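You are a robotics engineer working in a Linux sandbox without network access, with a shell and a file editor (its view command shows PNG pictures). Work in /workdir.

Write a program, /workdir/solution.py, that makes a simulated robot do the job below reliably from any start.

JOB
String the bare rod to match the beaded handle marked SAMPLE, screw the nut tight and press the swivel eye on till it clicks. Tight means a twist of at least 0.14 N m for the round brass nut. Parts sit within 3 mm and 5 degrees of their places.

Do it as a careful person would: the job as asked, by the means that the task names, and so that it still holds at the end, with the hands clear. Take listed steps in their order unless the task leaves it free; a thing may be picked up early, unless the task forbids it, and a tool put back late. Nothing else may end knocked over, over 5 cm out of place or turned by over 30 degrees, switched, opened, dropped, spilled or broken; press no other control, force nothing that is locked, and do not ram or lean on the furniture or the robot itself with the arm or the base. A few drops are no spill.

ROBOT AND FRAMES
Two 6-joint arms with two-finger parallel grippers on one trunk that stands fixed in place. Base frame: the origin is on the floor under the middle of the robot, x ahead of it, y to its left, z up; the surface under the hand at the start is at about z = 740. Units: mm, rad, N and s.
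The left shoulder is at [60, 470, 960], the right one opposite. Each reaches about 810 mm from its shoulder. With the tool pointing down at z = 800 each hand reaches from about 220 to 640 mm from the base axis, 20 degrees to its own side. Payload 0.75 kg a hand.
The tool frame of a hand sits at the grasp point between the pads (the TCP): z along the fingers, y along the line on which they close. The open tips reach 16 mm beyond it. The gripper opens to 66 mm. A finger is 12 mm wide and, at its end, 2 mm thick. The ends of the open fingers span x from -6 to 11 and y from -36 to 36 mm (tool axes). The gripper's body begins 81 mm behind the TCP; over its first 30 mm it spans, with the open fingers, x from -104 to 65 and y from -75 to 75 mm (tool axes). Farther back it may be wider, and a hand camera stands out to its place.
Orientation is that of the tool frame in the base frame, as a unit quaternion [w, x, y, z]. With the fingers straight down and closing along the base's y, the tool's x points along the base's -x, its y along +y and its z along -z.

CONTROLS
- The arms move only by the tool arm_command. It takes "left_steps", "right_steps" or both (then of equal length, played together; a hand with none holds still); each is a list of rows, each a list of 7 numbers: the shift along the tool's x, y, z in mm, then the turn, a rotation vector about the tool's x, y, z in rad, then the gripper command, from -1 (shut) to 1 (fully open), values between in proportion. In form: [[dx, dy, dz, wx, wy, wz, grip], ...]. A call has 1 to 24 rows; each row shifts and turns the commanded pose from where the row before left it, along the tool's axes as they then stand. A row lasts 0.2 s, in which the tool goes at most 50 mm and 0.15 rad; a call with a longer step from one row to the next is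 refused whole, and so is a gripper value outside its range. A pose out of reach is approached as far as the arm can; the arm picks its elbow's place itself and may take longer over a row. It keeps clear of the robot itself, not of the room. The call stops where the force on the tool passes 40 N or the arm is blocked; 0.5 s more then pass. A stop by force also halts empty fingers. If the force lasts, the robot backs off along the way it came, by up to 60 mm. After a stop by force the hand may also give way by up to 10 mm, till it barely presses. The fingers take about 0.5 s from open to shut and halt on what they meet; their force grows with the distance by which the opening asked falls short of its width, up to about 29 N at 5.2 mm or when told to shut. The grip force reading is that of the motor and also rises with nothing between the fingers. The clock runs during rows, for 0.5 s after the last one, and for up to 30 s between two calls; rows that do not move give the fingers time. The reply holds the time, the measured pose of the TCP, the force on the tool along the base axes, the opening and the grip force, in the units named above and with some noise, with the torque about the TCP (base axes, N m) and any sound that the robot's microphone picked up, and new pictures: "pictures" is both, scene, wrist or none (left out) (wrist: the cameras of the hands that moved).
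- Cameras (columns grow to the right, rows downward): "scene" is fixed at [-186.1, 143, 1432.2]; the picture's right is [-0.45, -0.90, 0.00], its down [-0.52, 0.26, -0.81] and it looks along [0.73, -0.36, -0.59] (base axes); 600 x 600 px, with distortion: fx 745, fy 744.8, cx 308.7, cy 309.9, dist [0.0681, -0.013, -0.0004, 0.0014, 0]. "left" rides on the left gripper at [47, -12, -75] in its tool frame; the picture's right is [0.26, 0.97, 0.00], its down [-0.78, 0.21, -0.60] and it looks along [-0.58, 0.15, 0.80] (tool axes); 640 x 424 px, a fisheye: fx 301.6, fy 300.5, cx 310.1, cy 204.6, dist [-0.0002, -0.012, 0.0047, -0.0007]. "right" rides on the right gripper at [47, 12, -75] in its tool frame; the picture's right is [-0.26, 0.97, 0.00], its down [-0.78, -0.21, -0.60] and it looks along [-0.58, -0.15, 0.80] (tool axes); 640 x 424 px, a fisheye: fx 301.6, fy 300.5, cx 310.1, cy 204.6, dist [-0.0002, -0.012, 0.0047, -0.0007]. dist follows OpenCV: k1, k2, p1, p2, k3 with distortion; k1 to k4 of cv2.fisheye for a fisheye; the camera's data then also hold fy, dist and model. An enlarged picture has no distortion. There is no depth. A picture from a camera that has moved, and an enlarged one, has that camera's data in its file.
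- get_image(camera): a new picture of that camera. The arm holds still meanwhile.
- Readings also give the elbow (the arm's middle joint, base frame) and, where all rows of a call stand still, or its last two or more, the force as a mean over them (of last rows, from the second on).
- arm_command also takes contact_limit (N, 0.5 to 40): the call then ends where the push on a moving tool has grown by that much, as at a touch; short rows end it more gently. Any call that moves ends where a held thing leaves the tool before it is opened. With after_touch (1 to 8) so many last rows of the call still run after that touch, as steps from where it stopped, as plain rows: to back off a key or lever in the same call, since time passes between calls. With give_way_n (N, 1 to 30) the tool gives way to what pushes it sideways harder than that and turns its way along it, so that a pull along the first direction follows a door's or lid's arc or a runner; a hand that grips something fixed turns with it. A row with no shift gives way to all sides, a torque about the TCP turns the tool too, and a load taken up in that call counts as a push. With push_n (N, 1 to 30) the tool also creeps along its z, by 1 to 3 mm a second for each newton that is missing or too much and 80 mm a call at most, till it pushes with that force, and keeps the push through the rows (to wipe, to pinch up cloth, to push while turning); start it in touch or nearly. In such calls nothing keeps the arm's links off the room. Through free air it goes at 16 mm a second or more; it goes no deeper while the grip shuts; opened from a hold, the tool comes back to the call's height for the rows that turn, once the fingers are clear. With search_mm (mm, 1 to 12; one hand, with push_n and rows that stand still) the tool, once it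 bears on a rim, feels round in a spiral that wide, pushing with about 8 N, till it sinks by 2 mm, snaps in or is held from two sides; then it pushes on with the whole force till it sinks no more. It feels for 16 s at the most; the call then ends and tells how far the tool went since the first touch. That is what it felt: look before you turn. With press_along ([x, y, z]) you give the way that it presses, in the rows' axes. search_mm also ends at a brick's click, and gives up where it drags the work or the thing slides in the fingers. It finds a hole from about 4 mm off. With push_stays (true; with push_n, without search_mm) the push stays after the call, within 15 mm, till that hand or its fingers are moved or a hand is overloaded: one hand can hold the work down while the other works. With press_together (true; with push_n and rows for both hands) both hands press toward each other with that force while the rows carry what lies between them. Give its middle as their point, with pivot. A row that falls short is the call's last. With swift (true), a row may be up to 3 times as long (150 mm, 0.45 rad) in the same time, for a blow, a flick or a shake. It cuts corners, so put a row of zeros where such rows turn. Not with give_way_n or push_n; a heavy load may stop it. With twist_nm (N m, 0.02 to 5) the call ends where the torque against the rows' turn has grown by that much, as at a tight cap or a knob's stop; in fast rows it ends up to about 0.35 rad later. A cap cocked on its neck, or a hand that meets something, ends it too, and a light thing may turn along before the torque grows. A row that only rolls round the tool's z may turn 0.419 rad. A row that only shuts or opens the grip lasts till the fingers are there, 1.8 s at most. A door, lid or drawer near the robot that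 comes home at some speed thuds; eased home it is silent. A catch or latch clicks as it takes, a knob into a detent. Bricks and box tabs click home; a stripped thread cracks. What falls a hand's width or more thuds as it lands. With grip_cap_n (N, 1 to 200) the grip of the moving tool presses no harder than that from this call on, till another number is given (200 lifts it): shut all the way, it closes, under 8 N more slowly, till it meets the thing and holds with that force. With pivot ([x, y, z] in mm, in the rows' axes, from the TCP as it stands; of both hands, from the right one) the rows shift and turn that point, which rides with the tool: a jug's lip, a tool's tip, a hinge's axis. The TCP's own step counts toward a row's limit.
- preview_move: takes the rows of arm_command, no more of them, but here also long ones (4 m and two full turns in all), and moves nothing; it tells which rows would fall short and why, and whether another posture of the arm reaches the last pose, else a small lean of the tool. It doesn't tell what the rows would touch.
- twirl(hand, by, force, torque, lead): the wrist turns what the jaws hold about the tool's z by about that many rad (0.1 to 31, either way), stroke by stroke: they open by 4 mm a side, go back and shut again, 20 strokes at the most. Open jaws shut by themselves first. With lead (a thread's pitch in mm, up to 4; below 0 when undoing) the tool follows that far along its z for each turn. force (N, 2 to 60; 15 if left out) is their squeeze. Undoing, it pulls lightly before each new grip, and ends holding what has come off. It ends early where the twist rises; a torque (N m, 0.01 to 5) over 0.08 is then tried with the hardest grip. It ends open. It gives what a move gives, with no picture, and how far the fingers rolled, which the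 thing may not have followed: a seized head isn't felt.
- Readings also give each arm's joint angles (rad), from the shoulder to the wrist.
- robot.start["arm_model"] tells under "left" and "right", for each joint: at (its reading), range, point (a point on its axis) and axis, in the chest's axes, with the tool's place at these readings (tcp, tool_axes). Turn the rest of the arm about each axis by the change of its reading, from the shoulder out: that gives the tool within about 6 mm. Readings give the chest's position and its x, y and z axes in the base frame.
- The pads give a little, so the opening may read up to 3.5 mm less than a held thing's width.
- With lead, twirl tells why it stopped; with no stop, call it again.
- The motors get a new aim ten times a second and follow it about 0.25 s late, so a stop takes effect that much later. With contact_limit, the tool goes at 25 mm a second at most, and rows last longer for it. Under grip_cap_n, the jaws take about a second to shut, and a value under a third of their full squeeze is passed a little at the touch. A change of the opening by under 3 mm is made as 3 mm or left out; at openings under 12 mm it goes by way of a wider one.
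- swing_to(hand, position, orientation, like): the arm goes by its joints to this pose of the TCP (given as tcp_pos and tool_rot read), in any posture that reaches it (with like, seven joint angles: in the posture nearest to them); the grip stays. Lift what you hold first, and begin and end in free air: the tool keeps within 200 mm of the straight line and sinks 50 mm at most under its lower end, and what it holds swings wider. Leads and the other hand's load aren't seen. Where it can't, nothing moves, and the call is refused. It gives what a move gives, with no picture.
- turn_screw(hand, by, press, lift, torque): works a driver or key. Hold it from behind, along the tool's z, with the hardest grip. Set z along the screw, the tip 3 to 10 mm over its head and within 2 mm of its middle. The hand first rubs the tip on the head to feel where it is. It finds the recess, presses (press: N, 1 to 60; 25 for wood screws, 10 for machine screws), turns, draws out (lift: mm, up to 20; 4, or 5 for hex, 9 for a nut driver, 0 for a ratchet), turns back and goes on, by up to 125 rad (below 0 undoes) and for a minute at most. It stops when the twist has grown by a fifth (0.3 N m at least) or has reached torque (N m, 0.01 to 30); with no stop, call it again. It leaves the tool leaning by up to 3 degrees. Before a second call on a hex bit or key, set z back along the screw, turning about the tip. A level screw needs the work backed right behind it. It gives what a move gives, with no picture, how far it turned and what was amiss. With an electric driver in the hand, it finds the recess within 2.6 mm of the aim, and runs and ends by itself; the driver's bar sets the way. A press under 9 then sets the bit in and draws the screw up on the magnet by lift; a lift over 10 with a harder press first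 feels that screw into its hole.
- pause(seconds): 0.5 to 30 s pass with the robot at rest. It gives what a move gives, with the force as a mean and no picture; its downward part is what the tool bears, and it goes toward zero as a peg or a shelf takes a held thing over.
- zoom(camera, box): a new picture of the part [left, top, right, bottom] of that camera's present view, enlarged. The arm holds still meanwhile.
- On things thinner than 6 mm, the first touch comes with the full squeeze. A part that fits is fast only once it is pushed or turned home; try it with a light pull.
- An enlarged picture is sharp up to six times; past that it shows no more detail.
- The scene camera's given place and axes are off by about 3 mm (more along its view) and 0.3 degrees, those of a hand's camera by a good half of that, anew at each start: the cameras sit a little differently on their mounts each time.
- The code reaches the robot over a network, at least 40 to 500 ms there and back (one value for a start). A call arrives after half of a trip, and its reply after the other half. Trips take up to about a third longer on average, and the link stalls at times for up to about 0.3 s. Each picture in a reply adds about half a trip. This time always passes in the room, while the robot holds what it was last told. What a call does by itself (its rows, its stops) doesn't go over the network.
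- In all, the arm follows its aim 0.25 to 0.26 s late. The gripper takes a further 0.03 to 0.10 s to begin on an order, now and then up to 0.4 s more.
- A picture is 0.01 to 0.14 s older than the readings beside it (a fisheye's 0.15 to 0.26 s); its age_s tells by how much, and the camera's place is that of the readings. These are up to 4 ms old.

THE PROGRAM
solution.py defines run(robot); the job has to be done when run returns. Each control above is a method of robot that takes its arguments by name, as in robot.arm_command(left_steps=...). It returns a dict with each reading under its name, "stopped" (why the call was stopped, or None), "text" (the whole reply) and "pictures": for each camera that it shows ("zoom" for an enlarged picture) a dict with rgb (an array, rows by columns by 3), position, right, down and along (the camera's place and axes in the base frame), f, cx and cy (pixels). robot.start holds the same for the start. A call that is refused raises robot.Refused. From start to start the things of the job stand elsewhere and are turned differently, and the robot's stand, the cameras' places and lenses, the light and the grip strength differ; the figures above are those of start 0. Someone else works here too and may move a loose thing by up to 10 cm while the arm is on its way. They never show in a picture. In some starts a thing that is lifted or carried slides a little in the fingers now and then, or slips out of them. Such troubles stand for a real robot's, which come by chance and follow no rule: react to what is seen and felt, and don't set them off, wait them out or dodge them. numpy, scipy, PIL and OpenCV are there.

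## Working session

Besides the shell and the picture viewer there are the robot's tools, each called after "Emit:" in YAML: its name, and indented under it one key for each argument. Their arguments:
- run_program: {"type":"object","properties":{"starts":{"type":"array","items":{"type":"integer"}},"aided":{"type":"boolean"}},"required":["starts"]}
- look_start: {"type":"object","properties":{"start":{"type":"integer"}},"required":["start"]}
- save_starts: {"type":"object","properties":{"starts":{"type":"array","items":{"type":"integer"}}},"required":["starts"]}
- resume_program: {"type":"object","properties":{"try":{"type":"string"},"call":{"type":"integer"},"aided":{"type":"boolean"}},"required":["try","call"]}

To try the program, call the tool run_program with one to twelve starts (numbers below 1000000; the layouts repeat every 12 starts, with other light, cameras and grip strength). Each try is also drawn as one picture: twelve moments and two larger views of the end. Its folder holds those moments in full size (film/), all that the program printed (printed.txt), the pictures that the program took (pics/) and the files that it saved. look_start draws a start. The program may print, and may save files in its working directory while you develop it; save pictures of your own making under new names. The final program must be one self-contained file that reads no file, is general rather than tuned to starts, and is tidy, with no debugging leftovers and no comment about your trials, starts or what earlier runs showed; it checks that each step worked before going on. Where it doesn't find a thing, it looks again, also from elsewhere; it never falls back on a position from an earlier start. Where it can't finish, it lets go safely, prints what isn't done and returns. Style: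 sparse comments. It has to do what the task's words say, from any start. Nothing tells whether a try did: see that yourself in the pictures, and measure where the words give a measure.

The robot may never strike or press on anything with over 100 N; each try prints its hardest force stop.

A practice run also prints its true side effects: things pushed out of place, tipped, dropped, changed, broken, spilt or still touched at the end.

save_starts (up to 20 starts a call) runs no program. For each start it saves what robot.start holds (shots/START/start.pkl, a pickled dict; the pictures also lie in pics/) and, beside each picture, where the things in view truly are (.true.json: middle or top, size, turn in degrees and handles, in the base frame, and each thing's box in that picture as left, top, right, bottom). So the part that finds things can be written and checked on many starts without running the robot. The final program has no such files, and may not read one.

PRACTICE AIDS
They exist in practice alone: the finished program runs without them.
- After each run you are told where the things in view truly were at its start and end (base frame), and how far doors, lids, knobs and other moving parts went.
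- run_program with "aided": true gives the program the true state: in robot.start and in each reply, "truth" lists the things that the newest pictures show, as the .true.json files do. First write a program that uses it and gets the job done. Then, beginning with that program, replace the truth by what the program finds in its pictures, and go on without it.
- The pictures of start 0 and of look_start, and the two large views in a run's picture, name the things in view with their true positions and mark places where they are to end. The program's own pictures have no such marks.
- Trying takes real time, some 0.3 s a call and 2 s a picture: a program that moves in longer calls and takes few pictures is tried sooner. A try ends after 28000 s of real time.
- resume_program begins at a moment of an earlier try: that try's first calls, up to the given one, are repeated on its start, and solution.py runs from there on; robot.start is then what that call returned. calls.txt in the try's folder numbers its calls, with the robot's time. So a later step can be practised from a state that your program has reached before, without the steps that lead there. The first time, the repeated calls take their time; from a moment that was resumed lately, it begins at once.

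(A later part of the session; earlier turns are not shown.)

View /workdir/tmp/a.png

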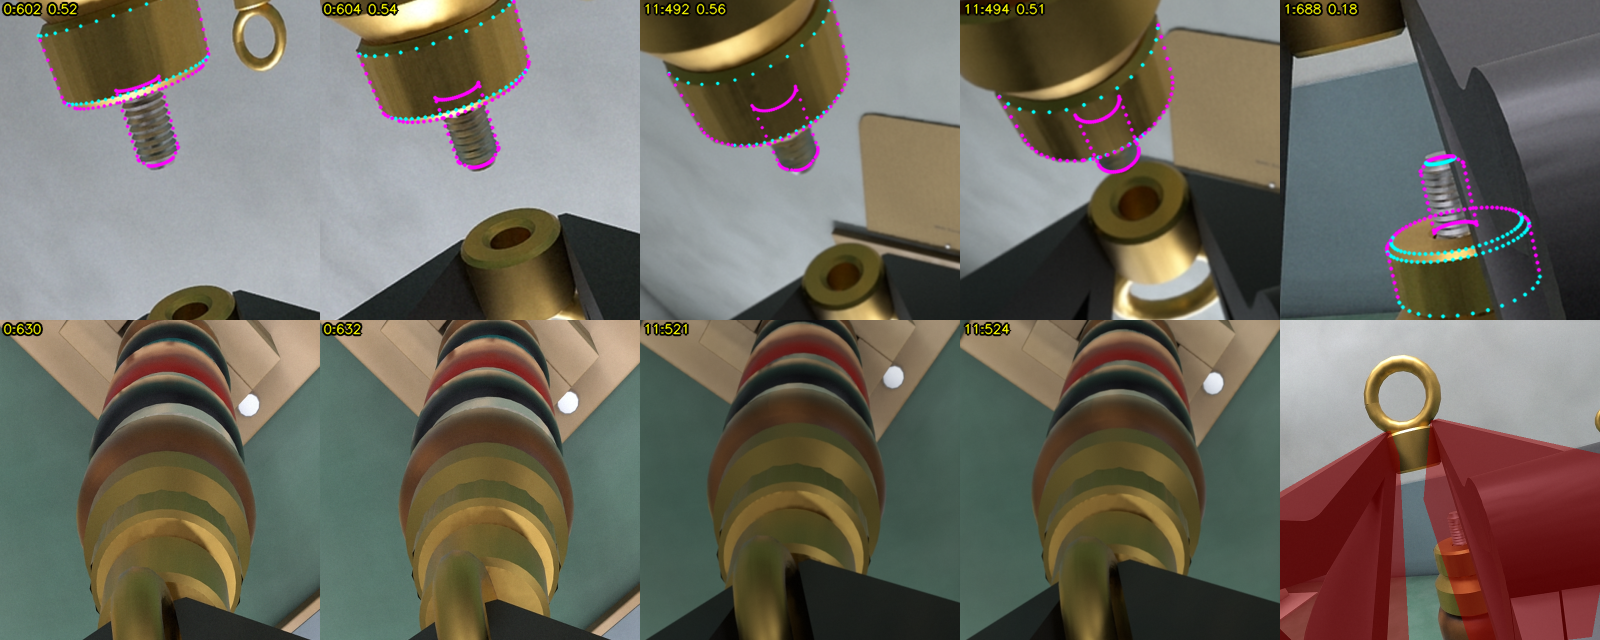

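```bash
cd /workdir && ls && wc -l src/*.py && cat src/a_head.py src/b_cam.py src/c_shapes.py
```

```text
__pycache__
dev
mk.sh
mont.py
pics
runs
shots
show.py
solution.py
src
start0
tmp
   77 src/a_head.py
  124 src/b_cam.py
  207 src/c_shapes.py
  219 src/cc_parts.py
  102 src/d_kin.py
  241 src/e_arm.py
  193 src/f_room.py
  208 src/g_job.py
  459 src/h_work.py
 1830 total
"""Strings a bare rod like the SAMPLE handle, screws the nut tight and presses the swivel eye on."""
from functools import cached_property
from itertools import islice, product

import cv2
import numpy as np
from scipy.spatial import cKDTree
from scipy.spatial.transform import Rotation

X, Y, Z = 0, 1, 2
UP = np.array([0.0, 0.0, 1.0])
BENCH = 740.0


def unit(v):
    v = np.asarray(v, float)
    return v / np.maximum(np.linalg.norm(v, axis=-1, keepdims=True), 1e-12)


def norm(v):
    return float(np.linalg.norm(v))


def turn(vector):
    return cv2.Rodrigues(np.asarray(vector, float))[0]


def turn_of(matrix):
    return Rotation.from_matrix(matrix).as_rotvec()


def angle(a, b):
    return float(np.arccos(np.clip(unit(a) @ unit(b), -1, 1)))


def swing(a, b):
    """The least rotation that takes direction a to direction b."""
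    axis = np.cross(a, b)
    if norm(axis) < 1e-9:
        axis = np.cross(a, [0.6, 0.8, 0.1])
    return turn(unit(axis) * angle(a, b))


def square_to(axis, direction):
    return unit(direction - axis * (axis @ direction)[..., None])


def heading(azimuth):
    return np.array([np.cos(azimuth), np.sin(azimuth), 0.0])


class Pose:
    def __init__(self, p, R=None):
        self.p = np.array(p, float)
        self.R = np.eye(3) if R is None else np.array(R, float)

    def __call__(self, points):
        return np.asarray(points, float) @ self.R.T + self.p

    def __matmul__(self, other):
        return Pose(self(other.p), self.R @ other.R)

    def inverse(self):
        return Pose(-self.R.T @ self.p, self.R.T)

    def shifted(self, by):
        return Pose(self.p + by, self.R)

    def turned(self, R, about=None):
        about = self.p if about is None else about
        return Pose(about + R @ (self.p - about), R @ self.R)

    @property
    def z(self):
        return self.R[..., Z]


# ---------------------------------------------------------------- pictures

BENCH_TONE = np.float32([-0.26, -0.11, 4.9])
PALETTE = [(name, tone) for name, tones in {
    "bench": [(0, 0, 0), (0, 0, -0.55), (0.07, -0.04, -0.15), (-0.1, 0.02, 0)],
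    "board": [(0.18, 0.16, 0.3), (0.18, 0.15, -0.1)],
    "wood": [(0.41, -0.13, 0.35), (0.43, -0.22, -0.25)],
    "brass": [(0.42, -0.46, 0.5), (0.41, -0.5, 0), (0.25, -0.62, -0.4), (0.25, -0.33, 0.7), (0.3, -0.5, -0.9)],
    "yellow": [(0.44, -1.0, 0.5), (0.43, -0.82, 0.3)],
    "brown": [(0.64, -0.33, 0.1), (0.6, -0.15, 0.2), (0.5, -0.27, -0.75), (0.62, -0.32, -0.3)],
    "red": [(1.3, 0, 0.3), (1.15, -0.05, -0.2), (0.85, -0.04, -0.6), (0.98, 0.12, 0.5)],
    "black": [(0.25, 0.16, -0.9), (0.05, 0, -1.3), (0.25, 0.16, -0.5), (0.25, 0.12, -2.0)],
    "cream": [(0.28, 0.04, 0.6), (0.21, -0.04, -0.25), (0.25, 0, 0.1), (0.26, 0.11, 0.75)],
    "teal": [(-0.65, 0.13, 0.2), (-0.65, 0.08, -0.6), (-0.4, 0.14, 0.25)],
    "pink": [(0.65, 0.28, 0.55), (0.65, 0.28, -0.15), (0.44, 0.22, 0.72)],
}.items() for tone in tones]


class View:
    """A picture with its camera model."""

    def __init__(self, picture, pose=None):
        self.rgb = np.ascontiguousarray(picture["rgb"], np.uint8)
        self.size = np.array(self.rgb.shape[1::-1])
        u, _, v = np.linalg.svd(np.column_stack([picture[k] for k in ("right", "down", "along")]))
        self.pose = pose or Pose(picture["position"], u @ v)
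        self.f = np.array([picture["f"], picture.get("fy", picture["f"])])
        self.c = np.array([picture["cx"], picture["cy"]]) - 0.5
        self.fisheye = picture.get("model") == "fisheye"
        self.k = np.array(picture.get("dist", np.zeros(5)), float)
        self.layers = {}
        self.hidden = np.zeros(self.rgb.shape[:2], np.uint8)

    def project(self, points):
        c = (np.asarray(points, float) - self.pose.p) @ self.pose.R
        k = self.k
        if self.fisheye:
            r = np.maximum(np.hypot(c[..., 0], c[..., 1]), 1e-9)
            t = np.minimum(np.arctan2(r, c[..., 2]), 1.7)
            t2 = t * t
            xy = c[..., :2] * (t * (1 + t2 * (k[0] + t2 * (k[1] + t2 * (k[2] + t2 * k[3])))) / r)[..., None]
        else:
            xy = c[..., :2] / np.maximum(c[..., 2:], 1.0)
            if k.any():
                x, y = xy[..., 0], xy[..., 1]
                r2 = np.minimum(x * x + y * y, 1.0)
                s = 1 + r2 * (k[0] + r2 * (k[1] + r2 * k[4]))
                xy = np.stack([x * s + 2 * k[2] * x * y + k[3] * (r2 + 2 * x * x),
                               y * s + 2 * k[3] * x * y + k[2] * (r2 + 2 * y * y)], -1)
        return xy * self.f + self.c

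    def rays(self, pixels):
        xy = (np.asarray(pixels, float) - self.c) / self.f
        flat = xy.reshape(-1, 1, 2)
        if self.fisheye:
            flat = cv2.fisheye.undistortPoints(flat, np.eye(3), self.k)
        elif self.k.any():
            flat = cv2.undistortPoints(flat, np.eye(3), self.k)
        xy = flat.reshape(xy.shape)
        return unit(np.concatenate([xy, np.ones_like(xy[..., :1])], -1)) @ self.pose.R.T

    def on_level(self, pixels, z):
        d = self.rays(pixels)
        return self.pose.p + d * (z - self.pose.p[2]) / np.minimum(d[..., 2:], -1e-3)

    def shows(self, pixels, margin=2):
        inside = np.all((pixels >= margin) & (pixels <= self.size - 1 - margin), -1)
        return inside & (sample(self.hidden, pixels) == 0)

    def paint(self, mask, points):
        """Fills a mask with the picture of the convex body that the points span."""
        points = points[(points - self.pose.p) @ self.pose.z > 5]
        if len(points) > 2:
            pixels = self.project(points) * mask.shape[1] / self.size[0]
            cv2.fillConvexPoly(mask, cv2.convexHull(np.round(pixels).astype(np.int32)), 1)
        return mask

    def scale(self, point):
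        """Pixels per millimetre at a point."""
        across = swing(UP, point - self.pose.p)[:, :2].T
        return float(np.sqrt(abs(np.linalg.det(self.project(point + across) - self.project(point))))) + 1e-6

    @cached_property
    def pyramid(self):
        r, g, b = np.moveaxis(np.sqrt(self.rgb.astype(np.float32) + 6) * 20, -1, 0)
        layers = [np.dstack([(r + g + b) / 3, r - g, (r + g) / 2 - b])]
        for _ in range(3):
            layers.append(cv2.pyrDown(layers[-1]))
        return layers

    def slopes(self, pixels, blur):
        """Colour gradients along x and y, as step heights at the given blur."""
        level = max(0, int(round(2 * np.log2(blur))))
        octave = min(max(level - 1, 0) // 2, 3)
        if level not in self.layers:
            sigma = 0.9 * 2 ** (level / 2 - octave)
            soft = cv2.GaussianBlur(self.pyramid[octave], (0, 0), sigma)
            self.layers[level] = [cv2.Sobel(soft, -1, dx, 1 - dx, scale=np.hypot(sigma, 0.8) * 2.5 / 8) for dx in (1, 0)]
        return [sample(layer, pixels / 2 ** octave) for layer in self.layers[level]]

    @cached_property
    def tones(self):
        """Log red/green, log blue/green and log brightness at half size, relative to the bench's."""
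        light = np.log(cv2.pyrDown(self.rgb).astype(np.float32) + 8)
        tones = np.dstack([light[..., 0] - light[..., 1], light[..., 2] - light[..., 1], light.max(2)])
        green = np.all(abs(tones - BENCH_TONE) < [0.13, 0.12, 0.7], -1)
        return tones - (np.median(tones[green], 0) if green.mean() > 0.03 else BENCH_TONE)

    @cached_property
    def labels(self):
        known, weight = np.array([tone for _, tone in PALETTE], np.float32), np.float32([1, 1, 0.1])
        return ((known ** 2) @ weight - 2 * self.tones @ (known * weight).T).argmin(-1)

    def mask(self, *colours):
        return np.array([name in colours for name, _ in PALETTE], np.uint8)[self.labels] * (1 - self.hidden[::2, ::2])


def sample(image, pixels):
    pixels = np.asarray(pixels, np.float32)
    grid = pixels if pixels.ndim == 3 else pixels.reshape(1, -1, 2)
    out = cv2.remap(image, grid, None, cv2.INTER_LINEAR, borderMode=cv2.BORDER_REPLICATE)
    return out.reshape(pixels.shape[:-1] + image.shape[2:])


# ---------------------------------------------------------------- shapes and their outlines

def circle(radius, z, count=64):
    a = np.arange(count) * 2 * np.pi / count
    c, s = np.cos(a), np.sin(a)
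    return np.column_stack([radius * c, radius * s, np.full(count, z)]), np.column_stack([-s, c, 0 * a])


class Turned:
    """A convex turned part; the profile (radius, z) runs from the lower mouth of its bore to the upper."""
    free_turns = 2

    def __init__(self, profile, sharp=None, bore=3.4, sink=1.25):
        self.profile = np.array(profile, float)
        self.radius = self.profile[:, 0].max()
        self.foot, self.top = self.profile[0, 1], self.profile[-1, 1]
        self.height = self.top - self.foot
        self.extent = float(np.linalg.norm(self.profile, axis=1).max())
        self.bore, self.sink = bore, sink
        self.normals = unit(np.diff(self.profile, axis=0)[:, ::-1] * [1, -1])
        self.sharp = np.ones(len(profile), bool) if sharp is None else np.isin(np.arange(len(profile)), sharp)
        rings = [circle(r, z) for r, z in self.profile]
        self.rings, self.tangents = np.array([r[0] for r in rings]), rings[0][1]
        self.skin = self.rings[:, ::4].reshape(-1, 3)
        self.bodies = [self.skin]

    def outline(self, eye):
        """Visible edges from eye (part's frame): points, tangents and whether each is on the silhouette."""
        radial = eye[0] * self.tangents[:, 1] - eye[1] * self.tangents[:, 0]
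        n, start = self.normals, self.profile[:-1]
        front = n[:, :1] * (radial - start[:, :1]) + n[:, 1:] * (eye[2] - start[:, 1:]) > 0
        below, above = np.vstack([front[:1], front]), np.vstack([front, front[-1:]])
        rim = below != above
        crease = below & above & self.sharp[:, None]
        crease[[0, -1], ::2] = False
        i, j = np.nonzero(rim | crease)
        points, tangents, outer = [self.rings[i, j]], [self.tangents[j]], [rim[i, j]]
        away, bearing = np.hypot(eye[0], eye[1]) + 1e-9, np.arctan2(eye[1], eye[0])
        for k in np.nonzero(front.any(1) & ~front.all(1))[0]:
            a, b = self.profile[k], self.profile[k + 1]
            half = np.arccos(np.clip((a[0] + n[k, 1] / n[k, 0] * (a[1] - eye[2])) / away, -1, 1))
            count = int(norm(b - a) * away / norm(eye) + 0.5)
            rz = a + (np.arange(count)[:, None] + 0.5) / max(count, 1) * (b - a)
            for side in (-half, half) if count else ():
                lift = np.array([heading(bearing + side), UP])
                points.append(rz @ lift)
                tangents.append(np.tile(unit(b - a) @ lift, (count, 1)))
                outer.append(np.ones(count, bool))
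        for end, sign in ((0, -1), (-1, 1)):
            mouth, z = self.profile[end]
            over = sign * (eye[2] - z)
            if self.bore and over > 0:
                p, t = circle(self.bore, z - sign * self.sink, 24)
                through = p[:, :2] + (eye[:2] - p[:, :2]) * self.sink / (over + self.sink)
                seen = np.linalg.norm(through, axis=1) < mouth - 0.2
                points.append(p[seen])
                tangents.append(t[seen])
                outer.append(np.zeros(seen.sum(), bool))
        return np.vstack(points), np.vstack(tangents), np.concatenate(outer)


class Eye:
    """The swivel eye: a socket about the origin, open toward -z, under a ring in the xz plane."""
    free_turns = 3

    def __init__(self, radius=8.05, height=13.1, ring=10.45, wire=2.48, centre=18.1, chamfer=0.85, mouth=4.3):
        h = height / 2
        self.socket = Turned([(mouth, -h), (radius - chamfer, -h), (radius, chamfer - h),
                              (radius, h - chamfer), (radius - chamfer, h), (0, h)], sharp=range(5), bore=0)
        self.radius, self.ring, self.wire, self.centre = radius, ring, wire, centre
        self.foot, self.top = -h, centre + ring + wire
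        self.height = self.top - self.foot
        self.extent = self.top
        hoop = np.array([circle(ring + wire * np.cos(a), wire * np.sin(a), 16)[0] for a in np.arange(6) * np.pi / 3])
        hoop = hoop[..., [0, 2, 1]] + centre * UP
        self.skin = np.vstack([self.socket.skin, *hoop])
        self.bodies = [self.socket.skin] + [hoop[:, [k - 1, k]].reshape(-1, 3) for k in range(16)]

    def outline(self, eye):
        points, tangents, outer = self.socket.outline(eye)
        core, along = (v[:, [0, 2, 1]] for v in circle(self.ring, 0, 48))
        core = core + self.centre * UP
        sight = unit(eye - points)
        offset = core[None] - points[:, None]
        ahead = np.maximum(np.einsum("ijk,ik->ij", offset, sight), 0)
        seen = ((offset ** 2).sum(-1) - ahead ** 2).min(1) > (self.wire + 0.1) ** 2
        aside = self.wire * unit(np.cross(along, eye - core))
        wire, along = np.vstack([core + aside, core - aside]), np.vstack([along, along])
        sight = unit(eye - wire)
        walk = wire[:, None] + sight[:, None] * np.arange(0, 36, 1.5)[:, None]
        in_socket = (np.hypot(walk[..., 0], walk[..., 1]) < self.radius + 0.2) & (abs(walk[..., 2]) < 0.2 - self.foot)
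        in_ring = np.hypot(np.hypot(walk[..., 0], walk[..., 2] - self.centre) - self.ring, walk[..., 1]) < self.wire - 0.1
        clear = ~(in_socket | in_ring).any(1)
        return (np.vstack([points[seen], wire[clear]]), np.vstack([tangents[seen], along[clear]]),
                np.concatenate([outer[seen], np.ones(clear.sum(), bool)]))


class Wires:
    """Straight edges that are always in sight."""
    free_turns = 3

    def __init__(self, segments, spacing=1.0):
        runs = [np.linspace(a, b, int(norm(np.subtract(b, a)) / spacing) + 3)[1:-1] for a, b in segments]
        self.points = np.vstack(runs)
        self.tangents = np.vstack([np.tile(unit(np.subtract(b, a)), (len(r), 1)) for r, (a, b) in zip(runs, segments)])

    def outline(self, eye):
        return self.points, self.tangents, np.ones(len(self.points), bool)


def finger_edges(opening):
    edges = np.array([[(8.8, 0, 16.0), (-0.7, -0.1, 15.4)], [(-0.6, -0.3, 15.3), (-9.0, 2.1, -9.0)],
                      [(8.65, 1.8, 16.0), (13.1, 9.8, -4.0)]]) + [0, opening / 2, 0]
    return Wires(np.vstack([edges, edges * [1, -1, 1]]), 0.7)


def rectangle(x, y, z):
    corners = [(-x, -y, z), (x, -y, z), (x, y, z), (-x, y, z)]
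    return list(zip(corners, corners[1:] + corners[:1]))


def mirrored(upper, **details):
    return Turned([(r, -z) for r, z in upper[::-1]] + upper, **details)


def barrel(half):
    return mirrored([(13.8, half - 5.15), (12.8, half - 2.42), (10.4, half - 0.92), (6.5, half), (4.6, half)],
                    sharp=(0, 9))


SHAPES = {
    "bead": barrel(9.12),
    "long": barrel(15.1),
    "spacer": mirrored([(12.5, 3.2), (11.7, 4.0), (4.65, 4.0)]),
    "nut": mirrored([(10.0, 3.7), (9.2, 4.5), (4.0, 4.5)], sink=0.7),
    "cup": Turned([(4.65, -6), (8.5, -6), (12, -2), (12, 5.45), (11.45, 6), (4.65, 6)]),
    "eye": Eye(),
}
CUP_BASE = Wires(list(zip(circle(8.5, -6, 32)[0], np.roll(circle(8.5, -6, 32)[0], 1, 0))))
ROD_END = Turned([(3, -45), (3, -22), (3, -1), (2, 0), (0, 0)], sharp=(1, 3), bore=0)
CROWN = Turned([(10, -18.2), (10, -10.8), (9.2, -10), (3, -10), (3, -1), (2, 0), (0, 0)], sharp=(0, 1, 2, 5), bore=0)
PLATE, BLOCK, COLLAR = (40, 45, 8), (20, 26, 47.4), 55.0
STAND = Wires(rectangle(*PLATE) + rectangle(*BLOCK), 3)


def edge_heights(view, grid, normals, blur):
    """Height of the colour step along each row's normal at the pixels of that row."""
    gx, gy = view.slopes(grid, blur)
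    nx, ny = normals[:, None, :1], normals[:, None, 1:]
    across, along = ((gx * nx + gy * ny) ** 2).sum(-1), ((gx * ny - gy * nx) ** 2).sum(-1)
    return np.sqrt(np.maximum(across - 3 * along, 0))


def drawn(view, shape, pose):
    points, tangents, outer = shape.outline(pose.R.T @ (view.pose.p - pose.p))
    points = pose(points)
    pixels = view.project(points)
    normals = unit(view.project(points + 0.1 * tangents @ pose.R.T) - pixels)[:, ::-1] * [1, -1]
    return points, pixels, normals, outer


def match_edges(view, shape, pose, reach):
    """For each outline point: its place, the offset to the edge in the picture (mm), a weight, and the offset's slope."""
    points, pixels, normals, outer = drawn(view, shape, pose)
    scale = view.scale(pose.p)
    span = max(reach * scale, 2.0)
    offsets = np.linspace(-span, span, 15)
    height = edge_heights(view, pixels[:, None] + normals[:, None] * offsets[:, None], normals, span / 7)
    left, mid, right = height[:, :-2], height[:, 1:-1], height[:, 2:]
    merit = mid / (mid + 12) * ((mid >= left) & (mid > right)) * np.exp(-(offsets[1:-1] / span) ** 2)
    pick = np.arange(len(points)), merit.argmax(1)
    bend = np.maximum(2 * mid[pick] - left[pick] - right[pick], 1e-6)
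    shift = offsets[1:-1][pick[1]] + np.clip((right[pick] - left[pick]) / (2 * bend), -0.5, 0.5) * span / 7
    weight = mid[pick] ** 2 / (mid[pick] ** 2 + 36) * (merit[pick] > 0) * view.shows(pixels)
    slope = np.einsum("kij,ij->ik", view.project(points + 0.1 * np.eye(3)[:, None]) - pixels, normals) / (0.1 * scale)
    return points, shift / scale, weight, slope


def fit(view, shape, pose, reaches=(3, 2, 1.4, 1, 0.7, 0.5, 0.35, 0.35), depth_slack=20.0, turn_slack=0.3):
    """Moves a shape's pose until its outline lies on the picture's edges."""
    start = pose
    sight = unit(pose.p - view.pose.p)
    for reach in reaches:
        points, offset, weight, slope = match_edges(view, shape, pose, reach)
        axes = pose.R[:, :shape.free_turns]
        J = np.hstack([slope, np.cross(points - pose.p, slope) @ axes])
        noise = max(reach, 2 / view.scale(pose.p)) / 4
        prior = np.diag([1e-3] * 3 + [turn_slack ** -2] * shape.free_turns)
        prior[:3, :3] += np.outer(sight, sight) / depth_slack ** 2
        gone = np.concatenate([pose.p - start.p, cv2.Rodrigues(pose.R @ start.R.T)[0].ravel() @ axes])
        step = np.zeros(len(gone))
        for wide in (3, 1.5, 1):
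            w = weight / (1 + ((offset - J @ step) / (wide * noise)) ** 2) ** 2 / (3 * noise) ** 2
            step = np.linalg.solve(J.T * w @ J + prior, J.T * w @ offset - prior @ gone)
        pose = Pose(pose.p + step[:3], turn(axes @ step[3:]) @ pose.R)
    return pose


def support(view, shape, pose):
    """The share of a shape's outline that lies on edges, as far as the picture shows it."""
    tolerance = max(0.15, 0.8 / view.scale(pose.p))
    _, offset, weight, _ = match_edges(view, shape, pose, 3 * tolerance)
    _, pixels, _, outer = drawn(view, shape, pose)
    worth = np.where(outer, 1.0, 0.5)
    return float(worth @ (weight * np.exp(-0.5 * (offset / tolerance) ** 2)) / max(worth @ view.shows(pixels), worth.sum() / 2))
```

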